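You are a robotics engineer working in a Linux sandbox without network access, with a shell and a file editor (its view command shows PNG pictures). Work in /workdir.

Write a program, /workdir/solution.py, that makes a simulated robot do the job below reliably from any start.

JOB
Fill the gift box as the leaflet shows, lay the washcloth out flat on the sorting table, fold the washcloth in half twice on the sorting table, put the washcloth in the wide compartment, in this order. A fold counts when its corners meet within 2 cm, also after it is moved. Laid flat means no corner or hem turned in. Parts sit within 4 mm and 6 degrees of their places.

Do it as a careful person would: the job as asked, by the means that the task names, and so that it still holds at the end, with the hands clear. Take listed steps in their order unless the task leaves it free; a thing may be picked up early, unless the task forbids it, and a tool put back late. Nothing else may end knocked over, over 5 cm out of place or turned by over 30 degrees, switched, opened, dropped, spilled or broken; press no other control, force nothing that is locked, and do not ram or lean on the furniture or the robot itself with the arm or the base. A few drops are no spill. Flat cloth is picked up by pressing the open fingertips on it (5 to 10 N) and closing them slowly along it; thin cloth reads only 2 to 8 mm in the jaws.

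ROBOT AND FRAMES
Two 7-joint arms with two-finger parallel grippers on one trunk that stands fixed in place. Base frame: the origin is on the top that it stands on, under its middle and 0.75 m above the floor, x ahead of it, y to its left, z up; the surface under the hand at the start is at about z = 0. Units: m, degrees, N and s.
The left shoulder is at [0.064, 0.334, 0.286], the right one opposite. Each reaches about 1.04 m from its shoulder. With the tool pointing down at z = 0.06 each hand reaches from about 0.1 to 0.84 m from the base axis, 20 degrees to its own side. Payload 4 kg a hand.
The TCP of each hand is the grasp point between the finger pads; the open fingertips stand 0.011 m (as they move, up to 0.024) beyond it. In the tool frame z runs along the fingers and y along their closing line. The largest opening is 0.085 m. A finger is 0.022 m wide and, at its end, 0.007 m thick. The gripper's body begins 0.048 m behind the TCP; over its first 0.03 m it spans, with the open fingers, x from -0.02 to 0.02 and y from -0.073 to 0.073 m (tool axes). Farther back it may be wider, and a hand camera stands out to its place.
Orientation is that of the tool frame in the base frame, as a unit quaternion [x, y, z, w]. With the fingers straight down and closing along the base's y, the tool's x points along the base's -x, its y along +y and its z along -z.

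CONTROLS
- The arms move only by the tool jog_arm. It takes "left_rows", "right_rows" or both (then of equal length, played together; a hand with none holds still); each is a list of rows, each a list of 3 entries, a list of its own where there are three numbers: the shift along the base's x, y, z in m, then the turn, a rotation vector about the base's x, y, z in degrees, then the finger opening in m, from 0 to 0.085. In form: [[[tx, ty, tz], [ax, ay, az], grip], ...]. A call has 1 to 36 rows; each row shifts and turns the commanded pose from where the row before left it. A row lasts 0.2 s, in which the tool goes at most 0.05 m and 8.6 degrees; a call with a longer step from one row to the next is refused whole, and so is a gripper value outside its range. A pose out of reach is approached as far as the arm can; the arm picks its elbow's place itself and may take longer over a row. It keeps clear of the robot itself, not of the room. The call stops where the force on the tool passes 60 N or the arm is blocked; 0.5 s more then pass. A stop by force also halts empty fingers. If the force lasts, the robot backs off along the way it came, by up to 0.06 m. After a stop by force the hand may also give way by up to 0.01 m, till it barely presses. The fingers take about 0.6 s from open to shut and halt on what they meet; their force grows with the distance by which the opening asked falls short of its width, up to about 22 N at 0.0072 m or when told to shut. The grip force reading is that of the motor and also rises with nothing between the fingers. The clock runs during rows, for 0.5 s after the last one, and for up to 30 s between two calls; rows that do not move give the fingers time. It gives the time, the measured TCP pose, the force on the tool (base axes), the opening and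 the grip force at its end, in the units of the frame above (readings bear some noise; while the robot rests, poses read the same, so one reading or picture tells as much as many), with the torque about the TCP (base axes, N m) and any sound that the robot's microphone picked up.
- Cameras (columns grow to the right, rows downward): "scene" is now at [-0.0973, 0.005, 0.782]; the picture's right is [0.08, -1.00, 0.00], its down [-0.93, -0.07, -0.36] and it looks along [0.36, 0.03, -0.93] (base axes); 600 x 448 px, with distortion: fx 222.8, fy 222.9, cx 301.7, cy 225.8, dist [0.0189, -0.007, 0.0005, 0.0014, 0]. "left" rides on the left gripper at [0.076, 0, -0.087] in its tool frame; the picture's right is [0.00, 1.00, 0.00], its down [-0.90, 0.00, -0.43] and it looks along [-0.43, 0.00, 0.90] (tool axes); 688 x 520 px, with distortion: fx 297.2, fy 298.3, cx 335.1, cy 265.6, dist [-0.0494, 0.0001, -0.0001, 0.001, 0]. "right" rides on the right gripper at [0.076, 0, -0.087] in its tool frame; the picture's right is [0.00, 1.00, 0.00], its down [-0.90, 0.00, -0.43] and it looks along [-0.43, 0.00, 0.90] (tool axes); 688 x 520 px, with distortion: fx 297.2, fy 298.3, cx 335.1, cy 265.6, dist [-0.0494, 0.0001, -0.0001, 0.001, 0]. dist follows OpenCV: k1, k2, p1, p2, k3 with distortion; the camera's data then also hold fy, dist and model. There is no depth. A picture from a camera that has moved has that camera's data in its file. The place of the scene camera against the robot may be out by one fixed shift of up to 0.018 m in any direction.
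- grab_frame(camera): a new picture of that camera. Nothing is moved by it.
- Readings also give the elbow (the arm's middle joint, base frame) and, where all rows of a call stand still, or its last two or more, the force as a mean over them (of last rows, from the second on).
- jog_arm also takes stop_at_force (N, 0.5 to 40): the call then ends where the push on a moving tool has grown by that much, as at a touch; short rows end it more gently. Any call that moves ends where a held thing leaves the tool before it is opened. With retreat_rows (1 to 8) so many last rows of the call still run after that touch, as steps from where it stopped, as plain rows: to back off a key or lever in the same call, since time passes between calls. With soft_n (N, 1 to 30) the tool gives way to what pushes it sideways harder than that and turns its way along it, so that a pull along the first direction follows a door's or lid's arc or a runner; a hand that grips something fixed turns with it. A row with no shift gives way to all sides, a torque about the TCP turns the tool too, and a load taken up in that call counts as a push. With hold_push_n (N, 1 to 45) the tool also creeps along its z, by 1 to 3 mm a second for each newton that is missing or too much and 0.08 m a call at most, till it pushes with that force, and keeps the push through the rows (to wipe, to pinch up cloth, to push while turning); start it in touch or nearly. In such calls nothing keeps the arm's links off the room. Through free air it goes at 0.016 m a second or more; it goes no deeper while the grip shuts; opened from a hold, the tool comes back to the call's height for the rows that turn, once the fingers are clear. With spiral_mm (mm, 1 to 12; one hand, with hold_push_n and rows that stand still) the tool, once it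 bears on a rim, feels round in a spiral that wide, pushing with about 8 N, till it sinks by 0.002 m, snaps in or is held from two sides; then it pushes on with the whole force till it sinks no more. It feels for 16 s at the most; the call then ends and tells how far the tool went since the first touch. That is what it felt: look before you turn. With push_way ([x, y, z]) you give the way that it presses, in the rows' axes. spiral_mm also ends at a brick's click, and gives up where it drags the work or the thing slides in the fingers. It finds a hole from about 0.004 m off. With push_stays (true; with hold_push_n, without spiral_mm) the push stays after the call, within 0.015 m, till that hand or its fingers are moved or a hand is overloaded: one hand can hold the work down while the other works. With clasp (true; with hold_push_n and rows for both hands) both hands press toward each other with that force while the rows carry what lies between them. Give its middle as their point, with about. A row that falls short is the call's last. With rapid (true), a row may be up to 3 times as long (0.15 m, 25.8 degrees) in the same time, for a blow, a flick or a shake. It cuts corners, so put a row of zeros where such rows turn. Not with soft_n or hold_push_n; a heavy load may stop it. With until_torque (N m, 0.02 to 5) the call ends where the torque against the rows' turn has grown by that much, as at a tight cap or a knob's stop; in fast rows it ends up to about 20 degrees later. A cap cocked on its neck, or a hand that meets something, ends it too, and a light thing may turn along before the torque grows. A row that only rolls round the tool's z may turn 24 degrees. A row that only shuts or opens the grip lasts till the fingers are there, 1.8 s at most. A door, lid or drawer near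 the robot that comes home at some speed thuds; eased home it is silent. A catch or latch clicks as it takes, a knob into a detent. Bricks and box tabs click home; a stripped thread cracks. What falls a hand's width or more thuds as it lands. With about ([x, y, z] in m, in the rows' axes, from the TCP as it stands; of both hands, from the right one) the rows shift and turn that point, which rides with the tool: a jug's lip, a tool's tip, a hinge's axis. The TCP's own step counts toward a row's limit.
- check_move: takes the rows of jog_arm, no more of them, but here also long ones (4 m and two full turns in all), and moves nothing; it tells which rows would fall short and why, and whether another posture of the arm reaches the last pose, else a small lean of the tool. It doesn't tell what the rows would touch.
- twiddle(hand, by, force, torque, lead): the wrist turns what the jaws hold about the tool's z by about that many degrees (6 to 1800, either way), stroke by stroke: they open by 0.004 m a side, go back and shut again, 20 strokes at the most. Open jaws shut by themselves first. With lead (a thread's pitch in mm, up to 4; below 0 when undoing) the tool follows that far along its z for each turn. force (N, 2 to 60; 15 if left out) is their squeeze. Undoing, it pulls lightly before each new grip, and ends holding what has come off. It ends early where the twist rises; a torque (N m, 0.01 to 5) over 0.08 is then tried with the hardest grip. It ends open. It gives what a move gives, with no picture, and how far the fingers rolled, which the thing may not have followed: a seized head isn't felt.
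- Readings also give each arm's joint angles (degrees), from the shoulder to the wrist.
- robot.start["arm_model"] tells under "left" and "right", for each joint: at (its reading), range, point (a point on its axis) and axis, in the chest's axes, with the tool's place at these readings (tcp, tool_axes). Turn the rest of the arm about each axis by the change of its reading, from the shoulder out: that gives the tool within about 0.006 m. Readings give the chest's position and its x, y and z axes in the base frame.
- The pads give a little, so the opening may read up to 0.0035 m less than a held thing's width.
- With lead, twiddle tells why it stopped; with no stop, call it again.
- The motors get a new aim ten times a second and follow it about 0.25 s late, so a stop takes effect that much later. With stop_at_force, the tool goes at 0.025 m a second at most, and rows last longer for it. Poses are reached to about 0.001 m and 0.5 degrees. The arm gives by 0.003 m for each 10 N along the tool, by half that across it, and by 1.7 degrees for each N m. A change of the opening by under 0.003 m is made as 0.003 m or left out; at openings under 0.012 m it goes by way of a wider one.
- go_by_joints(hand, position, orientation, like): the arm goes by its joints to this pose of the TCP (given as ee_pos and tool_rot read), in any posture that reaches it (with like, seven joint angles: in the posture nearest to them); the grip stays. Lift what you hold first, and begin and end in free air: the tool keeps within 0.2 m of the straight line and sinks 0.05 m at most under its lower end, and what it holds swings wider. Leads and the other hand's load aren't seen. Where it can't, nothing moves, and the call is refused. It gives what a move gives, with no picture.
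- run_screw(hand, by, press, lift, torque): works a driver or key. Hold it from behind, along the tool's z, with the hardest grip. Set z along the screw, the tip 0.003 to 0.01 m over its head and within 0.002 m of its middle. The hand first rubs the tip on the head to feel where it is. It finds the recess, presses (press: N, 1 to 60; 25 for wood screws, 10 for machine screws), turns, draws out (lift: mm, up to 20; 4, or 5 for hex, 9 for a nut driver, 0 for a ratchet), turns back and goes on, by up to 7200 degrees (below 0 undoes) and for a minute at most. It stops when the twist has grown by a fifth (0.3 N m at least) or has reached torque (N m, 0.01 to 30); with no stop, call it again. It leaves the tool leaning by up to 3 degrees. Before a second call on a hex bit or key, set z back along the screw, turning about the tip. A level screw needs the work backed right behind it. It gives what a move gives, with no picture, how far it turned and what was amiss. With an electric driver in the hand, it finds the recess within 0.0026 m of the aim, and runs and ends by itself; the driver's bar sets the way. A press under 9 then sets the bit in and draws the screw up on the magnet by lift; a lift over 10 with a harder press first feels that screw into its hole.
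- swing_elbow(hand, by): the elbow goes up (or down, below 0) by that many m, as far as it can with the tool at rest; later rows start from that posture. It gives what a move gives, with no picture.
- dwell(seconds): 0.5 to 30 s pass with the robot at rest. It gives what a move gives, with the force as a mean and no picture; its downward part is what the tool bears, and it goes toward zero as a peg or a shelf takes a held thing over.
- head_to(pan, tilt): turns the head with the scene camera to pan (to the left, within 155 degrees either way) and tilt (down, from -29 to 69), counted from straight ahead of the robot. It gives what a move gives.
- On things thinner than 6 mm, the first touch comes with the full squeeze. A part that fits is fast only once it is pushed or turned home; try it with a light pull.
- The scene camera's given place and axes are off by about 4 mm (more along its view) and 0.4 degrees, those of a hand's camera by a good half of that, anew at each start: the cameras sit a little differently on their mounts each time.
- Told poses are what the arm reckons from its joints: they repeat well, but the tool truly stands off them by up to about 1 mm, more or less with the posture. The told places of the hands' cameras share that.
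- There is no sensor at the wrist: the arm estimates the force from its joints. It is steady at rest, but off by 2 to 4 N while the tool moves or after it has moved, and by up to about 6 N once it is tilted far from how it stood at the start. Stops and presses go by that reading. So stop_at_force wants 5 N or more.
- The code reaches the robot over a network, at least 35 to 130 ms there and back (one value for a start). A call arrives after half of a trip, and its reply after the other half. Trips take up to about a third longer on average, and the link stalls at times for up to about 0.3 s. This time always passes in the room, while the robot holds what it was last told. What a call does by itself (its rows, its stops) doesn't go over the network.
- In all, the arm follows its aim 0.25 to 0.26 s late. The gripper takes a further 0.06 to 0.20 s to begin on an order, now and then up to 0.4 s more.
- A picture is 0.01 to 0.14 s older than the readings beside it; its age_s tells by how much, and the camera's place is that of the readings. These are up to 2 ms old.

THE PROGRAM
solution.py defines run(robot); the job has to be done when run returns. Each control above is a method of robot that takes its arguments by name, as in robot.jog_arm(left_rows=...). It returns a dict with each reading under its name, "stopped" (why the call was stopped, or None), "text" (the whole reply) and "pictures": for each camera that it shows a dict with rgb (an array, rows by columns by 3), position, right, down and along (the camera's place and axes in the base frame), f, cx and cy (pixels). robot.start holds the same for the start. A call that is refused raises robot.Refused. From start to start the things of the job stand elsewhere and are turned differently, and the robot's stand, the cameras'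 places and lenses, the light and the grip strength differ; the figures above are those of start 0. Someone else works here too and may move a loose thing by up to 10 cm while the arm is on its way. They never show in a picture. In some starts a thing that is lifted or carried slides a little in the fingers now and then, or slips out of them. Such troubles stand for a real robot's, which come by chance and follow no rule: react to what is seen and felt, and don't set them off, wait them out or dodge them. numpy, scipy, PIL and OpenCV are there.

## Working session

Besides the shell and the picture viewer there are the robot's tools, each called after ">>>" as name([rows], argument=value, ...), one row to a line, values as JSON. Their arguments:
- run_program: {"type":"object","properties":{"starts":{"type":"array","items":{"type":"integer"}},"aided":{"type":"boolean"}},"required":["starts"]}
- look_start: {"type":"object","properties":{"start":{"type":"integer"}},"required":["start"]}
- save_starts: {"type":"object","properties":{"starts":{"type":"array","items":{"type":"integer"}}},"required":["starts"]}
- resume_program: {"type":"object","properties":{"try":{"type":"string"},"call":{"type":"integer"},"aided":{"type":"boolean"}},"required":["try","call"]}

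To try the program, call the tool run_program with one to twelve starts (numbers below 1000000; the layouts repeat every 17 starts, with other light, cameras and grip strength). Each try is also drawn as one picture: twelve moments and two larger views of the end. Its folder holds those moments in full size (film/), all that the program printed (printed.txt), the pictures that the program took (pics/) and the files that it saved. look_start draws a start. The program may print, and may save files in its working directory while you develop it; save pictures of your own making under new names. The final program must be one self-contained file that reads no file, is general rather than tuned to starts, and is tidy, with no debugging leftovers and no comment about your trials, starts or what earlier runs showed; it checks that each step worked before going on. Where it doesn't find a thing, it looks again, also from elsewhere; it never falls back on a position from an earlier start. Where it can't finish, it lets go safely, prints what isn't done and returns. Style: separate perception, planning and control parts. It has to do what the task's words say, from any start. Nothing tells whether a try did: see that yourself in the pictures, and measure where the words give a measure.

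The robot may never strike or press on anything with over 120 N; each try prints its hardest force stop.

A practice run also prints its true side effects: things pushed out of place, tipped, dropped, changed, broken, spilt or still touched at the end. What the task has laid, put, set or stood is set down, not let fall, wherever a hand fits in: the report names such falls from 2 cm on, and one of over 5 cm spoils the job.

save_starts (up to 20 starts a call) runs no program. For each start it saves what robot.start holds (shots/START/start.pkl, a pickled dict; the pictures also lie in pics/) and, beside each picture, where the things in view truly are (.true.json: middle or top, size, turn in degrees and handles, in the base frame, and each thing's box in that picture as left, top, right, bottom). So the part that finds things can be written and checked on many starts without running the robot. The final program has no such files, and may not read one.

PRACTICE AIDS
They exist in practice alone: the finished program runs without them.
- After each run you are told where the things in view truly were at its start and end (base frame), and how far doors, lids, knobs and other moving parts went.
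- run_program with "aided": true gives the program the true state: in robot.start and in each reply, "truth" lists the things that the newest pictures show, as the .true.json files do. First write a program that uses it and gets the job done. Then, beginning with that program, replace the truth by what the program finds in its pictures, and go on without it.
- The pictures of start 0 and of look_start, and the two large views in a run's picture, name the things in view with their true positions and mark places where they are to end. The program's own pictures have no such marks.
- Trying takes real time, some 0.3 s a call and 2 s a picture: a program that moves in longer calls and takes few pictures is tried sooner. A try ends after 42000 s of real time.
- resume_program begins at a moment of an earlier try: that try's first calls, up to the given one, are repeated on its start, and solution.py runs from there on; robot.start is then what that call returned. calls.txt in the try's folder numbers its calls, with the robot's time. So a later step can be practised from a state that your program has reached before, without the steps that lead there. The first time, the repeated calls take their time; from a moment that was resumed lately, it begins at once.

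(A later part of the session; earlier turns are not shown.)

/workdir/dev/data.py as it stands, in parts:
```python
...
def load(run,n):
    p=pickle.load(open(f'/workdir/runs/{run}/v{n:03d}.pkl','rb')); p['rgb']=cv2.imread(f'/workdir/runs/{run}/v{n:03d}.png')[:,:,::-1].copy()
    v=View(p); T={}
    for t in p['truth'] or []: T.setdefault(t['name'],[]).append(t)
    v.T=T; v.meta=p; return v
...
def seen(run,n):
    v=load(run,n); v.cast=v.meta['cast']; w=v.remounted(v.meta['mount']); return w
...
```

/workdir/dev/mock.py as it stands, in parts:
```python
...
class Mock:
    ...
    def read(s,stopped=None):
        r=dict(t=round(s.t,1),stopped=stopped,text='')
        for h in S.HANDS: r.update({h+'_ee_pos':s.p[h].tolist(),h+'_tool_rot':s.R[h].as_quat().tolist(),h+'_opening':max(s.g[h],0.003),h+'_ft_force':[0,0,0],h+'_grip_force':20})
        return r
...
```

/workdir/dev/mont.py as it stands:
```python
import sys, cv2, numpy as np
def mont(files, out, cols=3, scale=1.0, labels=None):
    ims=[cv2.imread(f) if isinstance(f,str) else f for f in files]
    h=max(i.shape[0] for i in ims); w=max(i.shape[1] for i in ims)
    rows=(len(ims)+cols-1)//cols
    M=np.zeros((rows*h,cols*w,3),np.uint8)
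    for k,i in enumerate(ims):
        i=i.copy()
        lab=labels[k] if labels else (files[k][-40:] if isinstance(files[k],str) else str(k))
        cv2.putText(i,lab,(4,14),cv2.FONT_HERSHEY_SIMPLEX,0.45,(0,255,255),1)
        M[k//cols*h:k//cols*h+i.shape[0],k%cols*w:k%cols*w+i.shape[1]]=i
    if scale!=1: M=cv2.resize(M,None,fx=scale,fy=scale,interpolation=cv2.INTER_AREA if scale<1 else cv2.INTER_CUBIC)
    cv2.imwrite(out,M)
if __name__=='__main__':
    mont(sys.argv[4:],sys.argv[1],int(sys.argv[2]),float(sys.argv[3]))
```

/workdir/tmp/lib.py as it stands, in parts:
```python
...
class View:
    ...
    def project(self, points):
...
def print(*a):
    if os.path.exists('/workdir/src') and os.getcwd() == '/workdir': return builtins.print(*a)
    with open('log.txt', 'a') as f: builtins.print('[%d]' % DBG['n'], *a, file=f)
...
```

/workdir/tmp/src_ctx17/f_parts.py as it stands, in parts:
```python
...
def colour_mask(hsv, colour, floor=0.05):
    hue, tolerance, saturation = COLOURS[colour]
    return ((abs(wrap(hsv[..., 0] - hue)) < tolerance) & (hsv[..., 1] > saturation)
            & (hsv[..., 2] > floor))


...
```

```bash
cd /workdir && grep -n "" runs/143_start207/log.txt | sed -n '/\[105\] Flattening/,$p' | head -32 | tr -s ' ' | cut -c1-230; echo; grep -h -B3 "fell short$" runs/143_start208/log.txt runs/143_start209/log.txt | grep -v "^--" | tr -s ' ' | cut -c1-230 | head -30
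```

```text
203:[105] Flattening starts over: no side corner landed in the open
204:[106] survey t 963.6 area 0.57 flat False ('open 0.55 top 0.040', [[0.091, -0.093, 0.023], [0.245, 0.004, 0.003], [0.327, 0.041, 0.03], [0.281, -0.025, 0.005]])
205:[107] jog left t 970.5 [0.344, -0.099, 0.043] goal [0.345, -0.099, 0.015] yaw 158/158 F [-1.2 -0.7 0.5] op 0.0381 the left arm fell short
206:[107] ['left hand out of reach, approached as far as the arm can: row 1 (row 1: the arm would meet the other arm; short by 0.014 m and 0.0 degrees)']
207:[107] Flattening starts over: the left arm fell short
208:[107] jog left t 974.6 [0.344, -0.099, 0.128] goal [0.227, 0.03, 0.293] yaw 158/45 F [-1.8 -0.8 0.7] op 0.0252 the left arm fell short
209:[107] ['left hand out of reach, approached as far as the arm can: row 1 (row 1: the arm would meet the other arm; short by 0.01 m and 0.0 degrees)']
210:[107] jog left t 975.9 [0.344, -0.099, 0.129] goal [0.227, 0.03, 0.293] yaw 158/45 F [-1.2 -0.5 0.7] op 0.0851 the left arm fell short
211:[107] ['left hand out of reach, approached as far as the arm can: row 1 (row 1: the arm would meet the other arm; short by 0.04 m and 0.0 degrees)']
212:[107] Flattening starts over: the left arm fell short
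213:[107] jog left t 979.7 [0.344, -0.099, 0.129] goal [0.227, 0.03, 0.293] yaw 158/45 F [-1.1 -0.4 0.8] op 0.0248 the left arm fell short
214:[107] ['left hand out of reach, approached as far as the arm can: row 1 (row 1: the arm would meet the other arm; short by 0.04 m and 0.0 degrees)']
215:[107] jog left t 981.0 [0.344, -0.099, 0.129] goal [0.227, 0.03, 0.293] yaw 158/45 F [-1.3 -0.3 0.9] op 0.0851 the left arm fell short
216:[107] ['left hand out of reach, approached as far as the arm can: row 1 (row 1: the arm would meet the other arm; short by 0.04 m and 0.0 degrees)']
217:[107] Flattening starts over: the left arm fell short
218:[107] jog left t 984.9 [0.344, -0.099, 0.129] goal [0.227, 0.03, 0.293] yaw 158/45 F [-1.2 -0.4 0.7] op 0.0248 the left arm fell short
219:[107] ['left hand out of reach, approached as far as the arm can: row 1 (row 1: the arm would meet the other arm; short by 0.04 m and 0.0 degrees)']
220:[107] jog left t 986.2 [0.344, -0.099, 0.129] goal [0.227, 0.03, 0.293] yaw 158/45 F [-1.3 -0.4 0.7] op 0.0847 the left arm fell short
221:[107] ['left hand out of reach, approached as far as the arm can: row 1 (row 1: the arm would meet the other arm; short by 0.04 m and 0.0 degrees)']
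222:[107] Flattening starts over: the left arm fell short
223:[107] jog left t 990.0 [0.344, -0.099, 0.129] goal [0.227, 0.03, 0.293] yaw 158/45 F [-1.3 -0.2 0.8] op 0.0255 the left arm fell short
224:[107] ['left hand out of reach, approached as far as the arm can: row 1 (row 1: the arm would meet the other arm; short by 0.04 m and 0.0 degrees)']
225:[107] jog left t 991.3 [0.344, -0.099, 0.129] goal [0.227, 0.03, 0.293] yaw 158/45 F [-1.3 -0.4 0.8] op 0.0851 the left arm fell short
226:[107] ['left hand out of reach, approached as far as the arm can: row 1 (row 1: the arm would meet the other arm; short by 0.04 m and 0.0 degrees)']
227:[107] Flattening starts over: the left arm fell short
228:[107] jog left t 995.1 [0.344, -0.099, 0.129] goal [0.227, 0.03, 0.293] yaw 158/45 F [-1.3 -0.5 0.8] op 0.0255 the left arm fell short
229:[107] ['left hand out of reach, approached as far as the arm can: row 1 (row 1: the arm would meet the other arm; short by 0.04 m and 0.0 degrees)']
230:[107] jog left t 996.4 [0.344, -0.099, 0.129] goal [0.227, 0.03, 0.293] yaw 158/45 F [-1.1 -0.4 0.6] op 0.0847 the left arm fell short
231:[107] ['left hand out of reach, approached as far as the arm can: row 1 (row 1: the arm would meet the other arm; short by 0.04 m and 0.0 degrees)']
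232:[107] Flattening starts over: the left arm fell short
233:[107] jog left t 1000.4 [0.344, -0.099, 0.129] goal [0.227, 0.03, 0.293] yaw 158/45 F [-1.2 -0.4 0.7] op 0.0245 the left arm fell short
234:[107] ['left hand out of reach, approached as far as the arm can: row 1 (row 1: the arm would meet the other arm; short by 0.04 m and 0.0 degrees)']

[116] survey t 1024.3 area 1.01 flat True ('open 0.99 top 0.021', [[0.36, 0.161, 0.003], [0.1, 0.131, 0.011], [0.128, -0.129, 0.003], [0.385, -0.1, 0.021]])
[117] survey t 1040.9 area 1.01 flat True ('open 1.00 top 0.013', [[0.354, 0.146, 0.004], [0.097, 0.117, 0.011], [0.12, -0.146, 0.003], [0.384, -0.112, 0.013]])
[118] pinched left z 0.0053 op 0.0021 gf 45.1 lean [ 0. -5. 0.] c2:27mm
[118] jog left t 1051.6 [0.166, -0.091, 0.142] goal [0.357, 0.103, 0.409] yaw 93/84 F [-0.4 1.7 0. ] op 0.0021 the left arm fell short
[118] ['left hand out of reach, approached as far as the arm can: row 5 (row 5: the arm would meet the other arm; short by 0.011 m and 0.0 degrees)']
[118] Flattening starts over: the left arm fell short
[188] lower right [-0.02, -0.007, 0.004] c3:2mm
[189] lower left [0.0, -0.002, -0.0] c0:2mm
[190] land {'left': ([0.086, 0.017, 0.02], [-7.0, 7.0]), 'right': ([0.32, 0.024, 0.02], [-4.0, -4.0])}
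[190] jog left t 1811.3 [0.078, 0.004, 0.048] goal [0.096, 0.046, 0.124] yaw 87/87 F [ 1.7 1.9 -0.4] op 0.0299 the left arm fell short
[190] jog right t 1811.3 [0.33, 0.014, 0.062] goal [0.329, 0.052, 0.124] yaw 177/177 F [-0.1 0.7 0. ] op 0.0304 the left arm fell short
[62] elbow right 0.110 -> 0.051 [-147.2, -36.2, -143.3, 142.5, -54.2, 34.5, 15.8] [-160.6, -32.8, -161.5, 142.9, -43.7, 25.6, 3.0] [0.338, -0.008, 0.03]
[63] apex [0.196, 0.054, 0.004] len 0.178 ang 88 flaw 0.3 c2:2mm
[63] apex [0.264, 0.046, 0.004] len 0.207 ang 124 flaw 1.8 c0:58mm
[64] jog right t 465.8 [0.258, 0.041, 0.05] goal [0.257, 0.041, 0.042] yaw 120/120 F [0.5 2.2 1.7] op 0.0384 the right arm fell short
[64] ['right hand out of reach, approached as far as the arm can: row 2 (row 2: the arm would meet the other arm; short by 0.009 m and 0.0 degrees)']
[64] Flattening starts over: the right arm fell short
```

>>> save_starts(starts=[189,1000,1001,1002,1003,1004,1005,1006,1007,1008,1009,1010,1011,1012,1013,1014,1015,1016,1017,1018])

```text
shots/189: start.pkl, pics/000_scene.true.json, pics/000_right.true.json, pics/000_left.true.json
shots/1000: start.pkl, pics/000_scene.true.json, pics/000_right.true.json, pics/000_left.true.json
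shots/1001: start.pkl, pics/000_scene.true.json, pics/000_right.true.json, pics/000_left.true.json
shots/1002: start.pkl, pics/000_scene.true.json, pics/000_right.true.json, pics/000_left.true.json
shots/1003: start.pkl, pics/000_scene.true.json, pics/000_right.true.json, pics/000_left.true.json
shots/1004: start.pkl, pics/000_scene.true.json, pics/000_right.true.json, pics/000_left.true.json
shots/1005: start.pkl, pics/000_scene.true.json, pics/000_right.true.json, pics/000_left.true.json
shots/1006: start.pkl, pics/000_scene.true.json, pics/000_right.true.json, pics/000_left.true.json
shots/1007: start.pkl, pics/000_scene.true.json, pics/000_right.true.json, pics/000_left.true.json
shots/1008: start.pkl, pics/000_scene.true.json, pics/000_right.true.json, pics/000_left.true.json
shots/1009: start.pkl, pics/000_scene.true.json, pics/000_right.true.json, pics/000_left.true.json
shots/1010: start.pkl, pics/000_scene.true.json, pics/000_right.true.json, pics/000_left.true.json
shots/1011: start.pkl, pics/000_scene.true.json, pics/000_right.true.json, pics/000_left.true.json
shots/1012: start.pkl, pics/000_scene.true.json, pics/000_right.true.json, pics/000_left.true.json
shots/1013: start.pkl, pics/000_scene.true.json, pics/000_right.true.json, pics/000_left.true.json
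shots/1014: start.pkl, pics/000_scene.true.json, pics/000_right.true.json, pics/000_left.true.json
shots/1015: start.pkl, pics/000_scene.true.json, pics/000_right.true.json, pics/000_left.true.json
shots/1016: start.pkl, pics/000_scene.true.json, pics/000_right.true.json, pics/000_left.true.json
shots/1017: start.pkl, pics/000_scene.true.json, pics/000_right.true.json, pics/000_left.true.json
shots/1018: start.pkl, pics/000_scene.true.json, pics/000_right.true.json, pics/000_left.true.json
```

```bash
cd /workdir && python3 - <<'E'
import pickle,glob,numpy as np
for f in sorted(glob.glob('shots/*/start.pkl'),key=lambda f:int(f.split('/')[1])):
    s=pickle.load(open(f,'rb'))
    n=int(f.split('/')[1])
    if n>100 or n<3: print(n,n%17,np.round(s['left_ee_pos'],2),np.round(s['left_joint angles']).astype(int),np.round(s['right_ee_pos'],2),np.round(s['right_elbow'],2), np.round(s['right_joint angles']).astype(int))
s=pickle.load(open('shots/189/start.pkl','rb'))
print(s['arm_model']['right'])
E
grep -h "unwind" -A1 runs/1[2-4]*/log.txt | tr -s ' ' | cut -c1-100 | paste - - - | head -20; grep -E "elbow|unwind" runs/143_start207/log.txt | tail -8 | tr -s ' ' | cut -c1-200; sed -n 134,158p src/b_geometry.py
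```

```text
0 0 [ 0.46 -0.04  0.26] [ 42  34  -1  68   1  78 136] [ 0.41 -0.6   0.3 ] [ 0.18 -0.39  0.68] [ -25   19   18   86   -6   76 -137]
1 1 [ 0.46 -0.03  0.36] [ 40  32  -4  53   2  95 137] [ 0.41 -0.63  0.27] [ 0.19 -0.43  0.68] [ -35   22    8   85   -3   73 -136]
2 2 [ 0.54 -0.05  0.32] [ 38  47  -1  33   1 100 141] [ 0.21 -0.78  0.27] [ 0.14 -0.49  0.67] [ -61   24   17   82   -7   74 -102]
189 2 [ 0.54 -0.02  0.31] [ 29  43 -17  45  12  93 138] [ 0.37 -0.4   0.32] [ 0.24 -0.11  0.6 ] [-131  -41  -67  101  -37   96 -114]
1000 14 [ 0.37 -0.07  0.36] [ 54  27   4  62  -2  92 129] [ 0.41 -0.63  0.31] [ 0.2  -0.4   0.68] [ -25   22   24   80   -9   80 -132]
1001 15 [ 0.37 -0.04  0.27] [ 49  26   0  80   0  75 130] [ 0.21 -0.78  0.3 ] [ 0.17 -0.48  0.67] [-52  25  32  79 -13  80 -97]
1002 16 [ 0.37 -0.05  0.33] [ 51  25   2  69  -1  86 130] [ 0.44 -0.61  0.28] [ 0.21 -0.41  0.67] [ -24   24   19   82   -8   76 -137]
1003 0 [ 0.46 -0.03  0.36] [ 40  32  -4  53   2  95 137] [ 0.37 -0.54  0.35] [ 0.12 -0.35  0.7 ] [ -12    8   26   90   -4   83 -141]
1004 1 [ 0.54 -0.08  0.29] [ 41  49   0  35   0  96 140] [ 0.41 -0.6   0.33] [ 0.18 -0.4   0.68] [ -26   19   17   81   -5   81 -137]
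1005 2 [ 0.38 -0.01  0.35] [ 54  21  10  74  -4  86 136] [ 0.21 -0.78  0.3 ] [ 0.15 -0.48  0.67] [-57  24  24  78 -10  80 -99]
1006 3 [ 0.37 -0.05  0.27] [ 57  27  10  79  -5  74 134] [ 0.21 -0.78  0.28] [ 0.14 -0.48  0.67] [ -61   24   17   82   -7   75 -102]
1007 4 [ 0.37 -0.04  0.26] [ 52  26   4  81  -2  73 132] [ 0.35 -0.51  0.35] [ 0.09 -0.34  0.71] [ -11    4   24   95   -2   81 -145]
1008 5 [ 0.46 -0.01  0.36] [ 24  35 -37  54  20  96 126] [ 0.45 -0.59  0.26] [ 0.23 -0.39  0.67] [ -18   25   24   85  -10   72 -136]
1009 6 [ 0.46 -0.05  0.26] [ 44  35   1  66   0  78 137] [ 0.45 -0.6   0.26] [ 0.23 -0.4   0.67] [ -21   25   22   83  -10   73 -136]
1010 7 [ 0.54 -0.05  0.29] [ 39  46   1  40  -1  94 142] [ 0.4  -0.56  0.3 ] [ 0.17 -0.36  0.69] [ -13   15   26   91   -7   75 -139]
1011 8 [ 0.46 -0.01  0.36] [ 21  36 -44  55  24  97 124] [ 0.4  -0.47  0.34] [ 0.14 -0.31  0.7 ] [  17   10   49   93   -8   80 -148]
1012 9 [ 0.37 -0.04  0.36] [ 52  24   3  66  -1  90 132] [ 0.46 -0.59  0.3 ] [ 0.24 -0.38  0.66] [ -15   25   30   77  -12   80 -136]
1013 10 [ 0.54 -0.06  0.31] [ 39  47   0  36   0  98 141] [ 0.17 -0.66  0.35] [ 0.08 -0.37  0.7 ] [ -59    5   14   94   -1   81 -107]
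1014 11 [ 0.46 -0.04  0.36] [ 26  38 -41  50  24  99 123] [ 0.17 -0.66  0.33] [ 0.08 -0.37  0.7 ] [ -56    6   17   97   -2   78 -106]
1015 12 [ 0.54 -0.08  0.32] [ 42  50   7  27  -6 103 141] [ 0.37 -0.49  0.34] [ 0.1  -0.33  0.7 ] [   2    4   32   96   -2   80 -149]
1016 13 [ 0.37 -0.06  0.26] [ 46  28  -8  79   4  73 126] [ 0.17 -0.66  0.31] [ 0.09 -0.37  0.7 ] [ -51    6   24   99   -2   75 -105]
1017 14 [ 0.45 -0.09  0.3 ] [ 48  38   3  53  -2  89 134] [ 0.44 -0.61  0.31] [ 0.22 -0.39  0.67] [ -19   23   28   78  -11   82 -133]
1018 15 [ 0.54 -0.06  0.3 ] [ 39  46   0  38   0  95 141] [ 0.43 -0.62  0.32] [ 0.21 -0.39  0.67] [ -20   23   28   78  -10   82 -132]
{'at': [-131.24, -40.62, -67.25, 100.88, -37.15, 95.92, -114.31], 'range': [[-175.0, 175.0], [-126.0, 126.0], [-175.0, 175.0], [2.0, 145.0], [-175.0, 175.0], [-117.0, 117.0], [-175.0, 175.0]], 'point': [[0.06, -0.33, -0.1283], [0.056, -0.3265, 0.0], [0.1415, -0.2193, 0.1597], [0.2365, -0.1146, 0.3156], [0.3268, -0.3017, 0.3335], [0.3704, -0.3976, 0.3445], [0.3706, -0.3977, 0.177]], 'axis': [[0.0, 0.0, 1.0], [0.7519, -0.6593, 0.0], [-0.4292, -0.4895, -0.7591], [0.7523, 0.2713, -0.6004], [-0.4099, 0.9062, -0.1041], [0.9111, 0.4121, 0.0003], [-0.0007, 0.0008, 1.0]], 'slides': [False, False, False, False, False, False, False], 'tcp': [0.3707, -0.3978, 0.035], 'tool_axes': [[-1.0, -0.0006, -0.0007], [-0.0006, 1.0, -0.0008], [0.0007, -0.0008, -1.0]]}
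[71] unwind right [94.8, -17.5, 154.7, 92.7, 7.5, 71.8, 13.7]	[71] -> [-60.9, 16.3, 2.7, 92.3, -0.6, 71.5, 18.7]	--
[106] unwind left [64.0, 17.2, 49.0, 77.7, -13.1, 91.1, 13.5]	[106] -> [29.8, 14.3, -0.4, 76.6, 0.1, 89.4, -0.1]	--
[135] unwind right [-30.2, 19.9, 45.6, 92.8, -14.5, 74.1, 33.2]	[135] -> [-61.9, 16.2, 1.3, 92.4, -0.3, 71.4, 18.0]	--
[157] unwind right [-30.3, 19.2, 45.1, 93.4, -14.2, 73.4, 32.6]	[157] -> [-62.4, 16.3, 0.6, 92.3, -0.1, 71.5, 18.1]	--
[62] unwind right [-28.7, 20.0, 47.6, 93.2, -15.2, 73.8, 34.2]	[62] -> [-62.6, 16.3, 0.7, 92.2, -0.4, 71.4, 18.5]	--
[72] unwind right [-27.5, 20.1, 48.8, 93.4, -15.3, 73.8, 34.4]	[72] -> [-62.0, 16.1, 1.0, 92.4, -0.2, 71.3, 18.1]	--
[88] unwind right [-30.1, 19.6, 45.4, 93.2, -14.4, 73.5, 33.1]	[88] -> [-61.0, 16.1, 2.6, 92.5, -0.8, 71.4, 18.7]	--
[69] unwind right [-29.3, 19.5, 46.6, 93.4, -14.7, 73.6, 33.4]	[69] -> [-61.7, 16.4, 1.7, 92.2, -0.4, 71.5, 18.4]	--
[77] unwind right [86.3, -19.0, 142.5, 93.0, 11.7, 72.2, 8.9]	[77] -> [-61.8, 16.3, 1.5, 92.3, -0.3, 71.5, 18.1]	--
[56] unwind right [103.0, -16.3, 165.5, 92.9, 4.6, 71.2, 16.8]	[56] -> [-62.2, 16.2, 1.1, 92.3, -0.5, 71.5, 18.6]	--
[81] unwind right [-29.4, 19.2, 46.0, 93.2, -14.3, 73.6, 32.7]	[81] -> [-62.2, 16.4, 0.8, 92.2, -0.1, 71.5, 18.0]	--
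[93] unwind right [-175.5, -32.1, -88.7, 106.9, -33.2, 75.9, 45.2]	[93] -> [-63.1, 16.4, -0.2, 92.1, 0.1, 71.6, 17.8]	--
[69] unwind right [79.6, -20.8, 132.0, 93.7, 16.1, 72.6, 4.5]	[69] -> [-62.0, 16.1, 1.3, 92.6, -0.3, 71.0, 18.4]	--
[82] unwind right [-30.0, 19.4, 45.3, 93.4, -14.2, 73.3, 32.8]	[82] -> [-62.3, 16.3, 0.7, 92.3, -0.1, 71.4, 17.9]	--
[120] unwind right [-29.4, 20.1, 46.8, 92.9, -15.1, 74.3, 33.8]	[120] -> [-62.3, 16.4, 0.9, 92.1, -0.3, 71.7, 18.3]	--
[149] unwind right [-29.4, 19.6, 46.4, 93.5, -14.6, 73.3, 33.6]	[149] -> [-62.3, 16.3, 0.7, 92.3, 0.0, 71.4, 17.9]	--
[60] unwind right [85.2, -19.2, 140.6, 93.2, 12.5, 72.3, 8.4]	[60] -> [-60.9, 16.2, 2.6, 92.5, -0.6, 71.3, 18.6]	--
[71] unwind right [-29.0, 19.2, 46.6, 93.5, -14.6, 73.5, 33.4]	[71] -> [-61.1, 16.1, 2.5, 92.6, -0.7, 71.1, 18.7]	--
[1] unwind left [62.0, 16.5, 45.3, 77.8, -11.7, 90.6, 12.1]	[1] -> [29.8, 14.1, -0.4, 76.7, 0.1, 89.2, -0.2]	--
[98] unwind right [83.0, -19.6, 137.2, 93.6, 13.8, 72.3, 6.7]	[98] -> [-61.5, 16.2, 1.8, 92.4, -0.3, 71.3, 18.3]	--
[78] elbow right 0.085 -> 0.066 [-113.9, -33.4, -150.2, 141.5, -28.2, 17.7, -87.4] [-118.6, -32.3, -156.5, 141.8, -17.8, 15.9, -98.4] [0.295, 0.022, 0.03]
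[82] elbow left 0.125 -> 0.036 [75.4, 46.6, -36.0, 97.3, 36.2, 48.5, -12.5] [91.3, 41.1, -9.6, 98.0, 10.9, 42.0, 8.7] [0.104, -0.102, 0.06]
[82] elbow right 0.109 -> 0.042 [-124.7, -33.6, -142.2, 142.2, -57.4, 23.5, -33.7] [-140.9, -29.9, -163.8, 142.7, -35.2, 13.8, -57.6] [0.325, 0.037, 0.032]
[88] elbow left 0.098 -> 0.032 [79.8, 44.5, -28.3, 97.5, 29.1, 45.9, -6.3] [92.2, 41.1, -8.3, 98.0, 9.6, 41.9, 10.2] [0.104, -0.102, 0.059]
[88] elbow right 0.111 -> 0.046 [-115.6, -36.5, -144.6, 132.5, -52.5, 25.8, -32.6] [-130.3, -33.0, -164.6, 133.0, -30.0, 17.2, -55.1] [0.287, 0.112, 0.027]
[90] elbow right 0.084 -> 0.062 [-93.4, 21.4, -42.7, 91.6, 14.9, 72.6, 3.2] [-86.7, 19.3, -32.5, 91.7, 10.5, 71.9, 7.4] [0.672, -0.317, 0.28]
[98] elbow right 0.164 -> 0.064 [67.5, -31.7, 105.1, 93.9, 31.1, 78.8, -11.4] [83.0, -19.6, 137.2, 93.6, 13.8, 72.3, 6.7] [0.671, -0.317, 0.28]
[98] unwind right [83.0, -19.6, 137.2, 93.6, 13.8, 72.3, 6.7]
def wrist_of(pose):
    return pose.p - WRIST_TO_TCP * pose.rot[:, 2]


def highest_elbow(hand, pose):
    arm = wrist_of(pose) - SHOULDER[hand]
    length = np.linalg.norm(arm)
    along = arm / length
    across = UP - along * along[2]
    part = min(UPPER_ARM, (length ** 2 + UPPER_ARM ** 2 - FOREARM ** 2) / (2 * length))
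    return (SHOULDER[hand] + along * part
            + across / np.linalg.norm(across) * math.sqrt(UPPER_ARM ** 2 - part ** 2))


def wrist_bearing(hand, pose):
    """Bearing of the wrist from the shoulder; the yaw has one turn of travel from there."""
    return bearing(wrist_of(pose) - SHOULDER[hand])


def wound(hand, pose):
    """The same pose with its yaw counted within the travel of the last joint."""
    start = wrist_bearing(hand, pose)
    return replace(pose, yaw=start + (pose.yaw - start) % 360)
```

```bash
cd /workdir && ls runs/143_start207/film runs/143_start189/film | tr '\n' ' '; python3 dev/mont.py tmp/m.png 2 0.9 runs/143_start207/film/11_*.png runs/143_start189/film/00_*.png; python3 -c "
import cv2; print(cv2.imread('/workdir/tmp/m.png').shape)"
```

```text
runs/143_start189/film: 00_0s.png 01_23s.png 02_39s.png 03_56s.png 04_75s.png 05_91s.png 06_109s.png 07_131s.png 08_157s.png 09_186s.png 10_220s.png 11_246s.png  runs/143_start207/film: 00_0s.png 01_44s.png 02_80s.png 03_122s.png 04_178s.png 05_261s.png 06_364s.png 07_505s.png 08_697s.png 09_816s.png 10_956s.png 11_1088s.png (360, 1152, 3)
```

View /workdir/tmp/m.png

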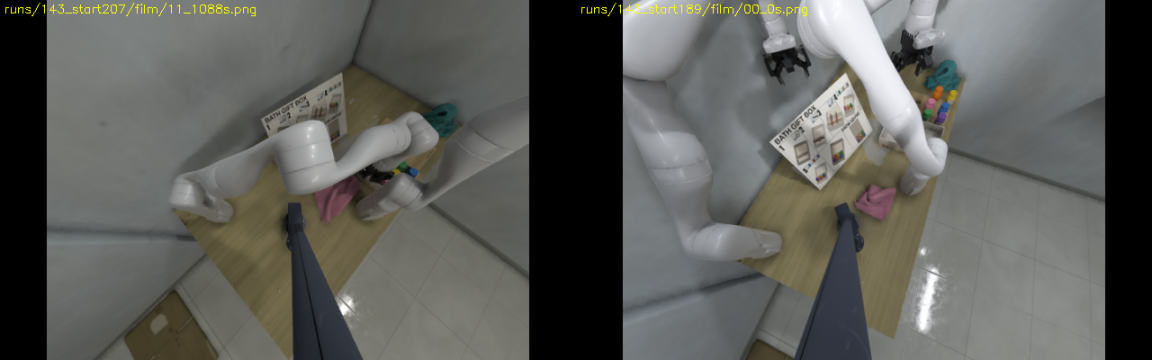

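```bash
cd /workdir && grep -E "^\[(6[2-9]|7[0-2])\]" runs/143_start190/log.txt | tr -s ' ' | cut -c1-170 | head -30; echo; grep -E "^\[(2[3-9]|3[01])\]" runs/143_start207/log.txt | tr -s ' ' | cut -c1-170 | head; echo;  grep -E "^\[(4[89]|5[0-9]|60)\]" runs/143_start204/log.txt | tr -s ' ' | cut -c1-170 | grep -v "box (\|trim"; sed -n '/^def outline_jar/,$p' src/f_parts.py
```

```text
[62] gripped 0.0381 [-0.2 -1.2 1.6]
[63] box (array([0.1, 0.3, 0. ]), '-0.04', 54)
[63] above [1.0, -0.3, -0.5] y0.0 t0/0.2@45 op 0.0381
[63] trim [-0.2 -0.5 0.2] -0.28 -> [ 0.1 -0.6 0.5] 0.20
[63] seat 0.0011 0 [ 0.3 -1. 1.6] True
[63] pressed 0.0010 [-0.7 0.8 7.9]
[63] end off [-0.3 -0. 1. ] 0.04
[64] box (array([ 0.1, -0.3, 0. ]), '-0.01', 68)
[64] placed [0.2, -0.1, -0.5] y0.0 t0/0.0@45 True [-0.8 0.7 0. ]
[66] box (array([-0.3, -0.1, 0. ]), '0.06', 158)
[66] check blue jar [ 2.3 -1. 0. ] [3.5, -0.6, -0.5] y0.0 t0/0.0@45
[66] check orange jar None [0.2, 0.2, -0.5] y0.0 t0/0.0@45
[66] orange jar t 420.6
[67] lid None
[68] lid None
[68] lying? [5.1, -14.5, -17.8] y0.0 t0/75.5@-78 0.8125
[68] The orange jar needs another try: it has fallen over where the hand does not get at it
[69] truth [([0.477, -0.228, 0.043], 63.0, 0)]
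[71] lid ('[0.8, 0.7, 6.1] y0.0 t0/14.9@81', 23)
[72] lid ('[2.0, -1.9, -1.6] y0.0 t0/4.6@-58', 45)
[72] grasp orange jar Grasp(along=0.0, depth=0.01446909588943928, lean=-8, width=0.037, wide=0.0544) yaws 269 269 room 0.0074 0.0057

[23] gripped 0.0381 [ 0.2 -1.5 1.2]
[24] box (array([1.1, 0.2, 0. ]), '0.02', 61)
[24] above [-0.1, -0.3, 0.6] y0.0 t0/0.1@139 op 0.0381
[24] trim [-0.5 -0.4 0.3] 0.04 -> [0.3 0.5 0.3] 0.20
[24] seat -0.0003 0 [ 0.3 -2.8 -0.2] True
[24] pressed -0.0003 [-0.2 -2.7 6.9]
[24] end off [-0.3 -0.6 -0.3] 0.38
[25] box (array([-0.1, 0.5, 0. ]), '0.00', 66)
[25] placed [0.5, -0.5, 0.5] y0.0 t0/0.0@45 True [-0.8 -1.4 0. ]
[25] yellow jar t 170.4

[48] handed back 0.0022882655319663575 [0.6, 1.1, -0.8] y0.0 t4/0.2@140 op 0.0387
[49] lid ('[-0.6, -3.0, 5.2] y0.0 t0/1.9@-80', 27)
[50] lid ('[-1.2, -1.9, 1.3] y0.0 t0/4.1@-123', 46)
[50] grasp orange jar Grasp(along=0.0, depth=0.016, lean=0, width=0.037, wide=0.0544) yaws 225 225 room 0.0120 0.0066
[51] gripped 0.0381 [-1.1 -1.1 0.3]
[52] above [-1.0, -0.8, 1.4] y0.0 t4/0.1@-22 op 0.0381
[52] seat 0.0004 0 [-0.7 -2.4 0. ] False
[52] pressed 0.0003 [-2.3 -2. 6.2]
[52] end off [-0. 0.4 0.3] 0.16
[53] placed [-8.6, -0.7, -0.5] y0.0 t0/0.0@45 False None
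[54] placed [-9.0, -0.7, -0.5] y0.0 t0/0.0@45 False None
[55] placed [-8.9, -0.8, -0.5] y0.0 t0/0.0@45 False None
[55] The orange jar needs another try: it does not stand in its place
[56] truth [([0.519, -0.18, 0.043], 160.0, 0)]
[57] lid None
[58] lid None
[58] lying? None 0.7708333333333334
[60] lid None
def outline_jar(views, colour, place, lying=False):
    """The frame on the lid of the jar near `place`, by its coloured silhouette; or None.

    The lid and the shoulder have to fill the silhouette; label and shadow may hide the rest.
    A `lying` one is tried pointing all ways.
    """
    ways, reaches = ROUND[1:, :2].T, []
    for view in views:
        near = [pixels for pixels in patches(colour_mask(view.hsv, colour), 30)
                if span(view.on_level(pixels.mean(0), 0.05)[0], place) < 0.06]
        if not near:
            return None
        reaches.append((np.concatenate(near) @ ways).max(0) + 0.8)

    def frame(state):
        return Frame(state[:3], 0.0, at_height(state[3:], 0) * 1000).moved((0, 0, JAR_HEIGHT / 2))

    def misses(state):
        models = [view.project(frame(state).to_base(JAR_HULL)) @ ways for view in views]
        return np.concatenate([np.clip(reach, model[:-len(ways.T)].max(0), model.max(0)) - reach
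                               for model, reach in zip(models, reaches)])

    def fit(centre, lean):
        state = guess = np.r_[centre, lean[:2] / 1000]
        for slack in (4, 1):
            state = least_squares(lambda s: np.r_[misses(s), (s - guess)[2:] / [0.004, 0.015, 0.015]],
                                  state, loss="cauchy", f_scale=slack, x_scale=0.01).x
        return (abs(misses(state)) < 1.5).mean(), frame(state)

    if lying:
        centre = views[0].on_level(2 * ways @ reaches[0] / len(ways.T), BOARD_TOP + JAR_RADIUS)[0]
        share, lid = max((fit(centre, 90 * unit(way)) for way in range(0, 360, 60)),
                         key=lambda pair: pair[0])
        DBG["share"] = share #DBG
        return lid if share > 0.8 and abs(lid.tilt - 90) < 25 else None
    share, lid = fit(at_height(place, 0.038), np.zeros(3))
    return lid if share > 0.6 else None


def fit_lid(views, colour, lid, play=(0.01, 0.01, 0.005, 0, 15, 15), least=18):
    """The frame on the jar's lid near `lid`, by the lid's rim and the jar's flanks; or None."""
    if lid is None or not all(lid_shows(view, colour, lid) for view in views):
        return None
    sights = []
    for view in views:
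        unlike = view.log_rgb - np.median(view.sample(view.log_rgb, lid.to_base(0.01 * ROUND)), axis=0)
        ways = bearing(lid.to_local(view.position)) + np.r_[-108:-60:12, 60:108:12]
        flanks = Edges([(JAR_RADIUS * unit(way) - UP * 0.021, JAR_RADIUS * unit(way + 12) - UP * 0.021,
                         -unit(way + 6)) for way in ways])
        sights += [(view, -np.sqrt(np.linalg.norm(unlike, axis=2) + 0.3), LID_BORDER),
                   (view, -np.sqrt(2 * unlike.std(2) + 0.3), flanks)]
    fit = fit_edges(sights, lid, (0.004, 0.002, 0.001), 0.02, play)
    DBG["lid_fit"] = fit #DBG
    return fit.frame if fit.pieces > least * len(views) else None


def lid_shows(view, colour, lid):
    coloured = colour_mask(view.hsv, colour) & view.past_fingers
    return view.sample(coloured, lid.to_base(0.012 * ROUND)).mean() > 0.9


def strip_borders(length, seen_from):
    """Top and ends of the strip's face on its +v (1) or -v (-1) side."""
    u, v = length / 2, seen_from * STRIP_THICKNESS / 2
    return Edges([((0.004 - u, v, 0), (u - 0.004, v, 0), -UP)]
                 + [((side * u, v, -0.036), (side * u, v, -0.002), -side * unit(0))
                    for side in (-1, 1)], piece=0.008)


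def fit_strip(view, length, strip):
    """The strip near `strip`, with the share of its silhouette that shows as the agreement."""
    edges = strip_borders(length, np.sign(strip.to_local(view.position)[1]))
    fit = fit_edges([(view, view.brown - 0.2 * view.log_rgb[..., 1], edges)], strip,
                    (0.005, 0.002, 0.001), 0.015)
    return replace(fit, agreement=fit.pieces / len(edges.points))


def spot_strip(view, length, centre, reach, box, least):
    """The frame on top of a strip that stands outside the narrow compartment, or None.

    Brown faces are tried in turn; `least` is the share of its silhouette that has to show.
    """
    u, heights = length / 2, (0.022, 0.032, 0.042)
    marks = np.array([(x, 0, z, 1) for x in np.linspace(0.004 - u, u - 0.004, 12) for z in heights]
                     + [(x, 0, 0.058, -1.5) for x in np.linspace(-u, u, 12)]
                     + [(side * (u + 0.006), 0, z, -3) for side in (-1, 1) for z in heights])
    brown, fits = (view.brown - 0.12) * view.past_fingers, []

    def leave_out(frame, *sides):
        corners = view.project(frame.to_base(list(itertools.product(*sides))))
        cv2.fillConvexPoly(brown, cv2.convexHull(corners.astype(np.int32)), 0.0)

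    leave_out(box, (-BOX_HALF[0], BOX_HALF[0]), (-BOX_HALF[1], DIVIDER), (0, BOX_RIM))
    while len(fits) < 5 and not any(fit.agreement > 0.85 for fit in fits):
        frame = search(view, brown, marks, centre, reach, range(-90, 90, 3), 0.002)
        frame.origin[2] = HOLDER_FLOOR + STRIP_HEIGHT
        fits.append(fit_strip(view, length, frame))
        leave_out(frame, (-u, u), (-0.003, 0.003), (-STRIP_HEIGHT, 0))
    best = max(fits, key=lambda fit: fit.agreement)
    DBG["strip_fit"] = best #DBG
    return best.frame if best.agreement > least else None


def strip_stands(view, length, strip):
    """Whether, seen at a slant, the card's brown ends where the top of `strip` is."""
    side, along = np.sign(strip.to_local(view.position)[1]), np.linspace(-0.45, 0.45, 25) * length
    face, behind = (strip.to_base([(u, side * v, z) for u in along]) for v, z in ((0.002, -0.004), (-0.005, 0)))
    seen = view.sample(view.past_fingers, face) > 0.99
    DBG["stands"] = (seen.sum(), seen.any() and np.median((view.sample(view.brown, face) - view.sample(view.brown, behind))[seen])) #DBG
    return seen.any() and np.median((view.sample(view.brown, face) - view.sample(view.brown, behind))[seen]) > 0.04


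def strip_swing(views, strip):
    """By how many degrees a short strip has swung in its slot, from the bright line of its top."""
    lines = np.array([[(u, v, 0) for u in np.r_[-0.048:-0.01:0.002, 0.012:0.05:0.002]]
                      for v in (-0.0027, 0, 0.0027)])

    def ridge(place):
        points = strip.moved((0, place[0], 0), place[1]).to_base(lines)
        left, top, right = np.hstack([view.sample(view.log_rgb[..., 0], points) for view in views])
        return np.tanh(3 * np.maximum(top - np.maximum(left, right), 0)).mean()

    DBG["ridge"] = max((round(float(ridge(pair)), 2), round(float(pair[0]), 4), pair[1]) for pair in itertools.product(np.linspace(-0.003, 0.003, 13), range(-12, 13))) #DBG
    return max(itertools.product(np.linspace(-0.003, 0.003, 13), range(-12, 13)), key=ridge)[1]


def standing_lid(views, colour, lid):
    """The frame on the lid of a jar that stands in the cell under `lid`; or None."""
    found = fit_lid(views, colour, lid, (0.01, 0.01, 0, 0, 0, 0), least=10)
    DBG["stands"] = found and np.round(lid.to_local(found.origin) * 1e3, 1) #DBG
    return found if found and span(found.origin, lid.origin) < 0.008 else None


def read_plan(view, leaflet):
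    """The colours in the leaflet's view from above: the row at the divider, then the outer one."""
    cell = 0.001
    u, up = np.meshgrid(np.arange(-LEAFLET_HALF_WIDTH, LEAFLET_HALF_WIDTH, cell),
                        np.arange(0, 0.15, cell))
    face = leaflet.to_base(u[..., None] * unit(0) + up[..., None] * FACE_UP)
    hsv = view.sample(view.hsv, face) * view.sample(view.past_fingers, face)[..., None]
    hsv[..., 0] = view.at_pixels(view.hsv[..., 0], view.project(face).round())
    hsv[..., 1] *= 1.25
    discs = {}
    for colour in COLOURS:
        circles = [(cv2.minEnclosingCircle(pixels), cv2.contourArea(pixels))
                   for pixels in patches(colour_mask(hsv, colour), 60)]
        discs[colour] = [np.array(centre) for (centre, radius), area in circles
                         if area > 0.6 * math.pi * radius ** 2]
    for centres in itertools.product(*discs.values()):
        order = sorted(zip(discs, centres), key=lambda pair: -pair[1][1])
        rows = [sorted(row, key=lambda pair: pair[1][0]) for row in (order[:3], order[3:])]
        places = np.array([[centre for _, centre in row] for row in rows])
        if max(np.ptp(places[..., 0], axis=0).max(), np.ptp(places[..., 1], axis=1).max()) < 5:
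            return [[colour for colour, _ in row] for row in rows]
    return None
```

```bash
cd /workdir && sed -n 1,52p src/f_parts.py; grep -E "^\[(2[6-9]|3[01])\]" runs/143_start207/log.txt | tr -s ' ' | cut -c1-150 | head -8; grep -E "^\[(6[0-9]|7[0-4])\]" runs/143_start204/log.txt | tr -s ' ' | cut -c1-150 | grep -v "box (\|trim\|check" | head -22
cat > tmp/t_or.py <<'E'
exec(open('dev/data.py').read())
ims=[];lab=[]
for run,n,c in (("143_start190",65,"orange"),("143_start190",66,"orange"),("143_start190",67,"orange"),("143_start190",68,"orange"),("143_start204",57,"orange"),("143_start204",58,"orange"),("143_start207",26,"yellow"),("143_start207",27,"yellow")):
    v=seen(run,n); t=v.T[c+' jar'][0]; q=v.project(np.array(t['centre'])+[0,0,0.02]).astype(int)
    x0,y0=np.clip(q[0]-110,0,688-220),np.clip(q[1]-110,0,520-220)
    im=cv2.convertScaleAbs(v.rgb[:,:,::-1].copy(),alpha=1.2); m=colour_mask(v.hsv,c).astype(np.uint8)
    cv2.drawContours(im,cv2.findContours(m,cv2.RETR_LIST,cv2.CHAIN_APPROX_NONE)[0],-1,(255,255,0),1)
    ims.append(im[y0:y0+220,x0:x0+220]); lab.append('%s %d'%(run[-3:],n))
mont(ims,'tmp/m.png',4,1.5,lab)
E
python3 tmp/t_or.py
```

```text
# ======================================================================================
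# Perception: jars, strips and the leaflet's plan
# ======================================================================================

# Hue, its tolerance and the least saturation of each jar, under white light.
COLOURS = {"orange": (25, 12, 0.66), "yellow": (49, 11, 0.55), "green": (137, 30, 0.25),
           "blue": (217, 16, 0.36), "purple": (259, 23, 0.22), "pink": (329, 24, 0.2)}
ROUND = np.array([unit(angle) for angle in range(0, 361, 15)])
LID_BORDER = Edges([(LID_RADIUS * a, LID_RADIUS * b, -unit(bearing(a + b)))
                    for a, b in zip(ROUND, ROUND[1:])])
JAR_HULL = np.concatenate([radius * ROUND[1:] - UP * depth for radius, depth in (
    (LID_RADIUS, 0), (JAR_RADIUS, 0.02), (JAR_RADIUS, 0.028), (JAR_RADIUS, JAR_HEIGHT))])


def white_of(view, box):
    """The colour in which this camera shows the white floor of the empty box."""
    floor = Grid(box, (-0.05, 0.05), (0.02, 0.1), 0.005).points(BOX_FLOOR)
    colour = np.median(view.sample(view.rgb, floor).reshape(-1, 3), axis=0)
    return colour / colour.mean()


def colour_mask(hsv, colour, floor=0.05):
    hue, tolerance, saturation = COLOURS[colour]
    return ((abs(wrap(hsv[..., 0] - hue)) < tolerance) & (hsv[..., 1] > saturation)
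            & (hsv[..., 2] > floor))


def patches(mask, least):
    """Contours of the patches in `mask` that have at least so many pixels."""
    mask = cv2.morphologyEx(mask.astype(np.uint8), cv2.MORPH_OPEN, np.ones((3, 3)))
    contours = cv2.findContours(mask, cv2.RETR_EXTERNAL, cv2.CHAIN_APPROX_NONE)[0]
    return [contour[:, 0] for contour in contours if cv2.contourArea(contour) >= least]


def spot_jars(view, colour):
    """Rough places of the patches that have a jar's colour and size, the likeliest first."""
    found = []
    for pixels in patches(colour_mask(view.hsv, colour), 60):
        if view.rays(pixels)[:, 2].max() < -0.2:
            rim = view.on_level(pixels, 0.06)
            area = cv2.contourArea(rim[:, :2].astype(np.float32))
            if 0.0006 < area < 0.0045:
                found.append((abs(area - 0.002), rim.mean(0)))
    return [place for _, place in sorted(found, key=lambda pair: pair[0])]


def outline_jar(views, colour, place, lying=False):
    """The frame on the lid of the jar near `place`, by its coloured silhouette; or None.

    The lid and the shoulder have to fill the silhouette; label and shadow may hide the rest.
    A `lying` one is tried pointing all ways.
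    """
[26] lid ('[2.4, -0.2, -7.2] y0.0 t16/23.0@-87', 23)
[27] lid ('[0.6, -0.7, -0.4] y0.0 t16/18.1@-94', 50)
[27] lying? [11.1, 7.0, 2.4] y0.0 t16/112.3@47 0.8125
[27] The yellow jar needs another try: it has fallen over where the hand does not get at it
[28] truth [([0.795, -0.276, 0.038], -15.0, 16)]
[31] lid ('[-0.3, -4.0, 1.9] y0.0 t16/21.9@-96', 24)
[60] lid None
[61] lid None
[61] lying? None 0.8541666666666666
[63] lid None
[64] lid ('[2.7, 1.1, -2.7] y0.0 t0/5.5@26', 49)
[64] grasp orange jar Grasp(along=0.0, depth=0.016, lean=0, width=0.037, wide=0.0544) yaws -15 45 room 0.0047 0.0066
[65] gripped 0.0376 [-2.1 -1.3 -0.9]
[66] above [-0.2, -0.3, -0.9] y0.0 t0/0.4@-8 op 0.0376
[66] seat 0.0019 0 [-1.7 1.1 -0.4] True
[66] pressed 0.0018 [-2.3 1.1 5.9]
[66] end off [-0.3 -0.2 1.8] 0.05
[67] placed [0.2, 0.1, -0.5] y0.0 t0/0.0@45 True [0.4 0.6 0. ]
[67] blue jar t 395.1
[68] lid ('[0.5, -1.6, 2.1] y0.0 t0/2.6@-81', 30)
[69] lid ('[-0.2, -1.2, 1.2] y0.0 t0/3.2@-127', 50)
[69] grasp blue jar Grasp(along=0.0, depth=0.016, lean=0, width=0.037, wide=0.0544) yaws 0 0 room 0.0120 0.0057
[70] gripped 0.0376 [0.7 0.6 2.4]
[71] above [0.2, 0.3, 1.0] y0.0 t0/0.3@162 op 0.0376
[71] seat -0.0007 0 [-0.7 -0.1 -0.9] False
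[71] pressed -0.0010 [-0.7 1.6 6.6]
[71] end off [ 0.2 -0.1 -1. ] -0.04
[72] placed [1.5, -1.6, -0.5] y0.0 t0/0.0@45 True [ 1.4 -0.1 0. ]
```

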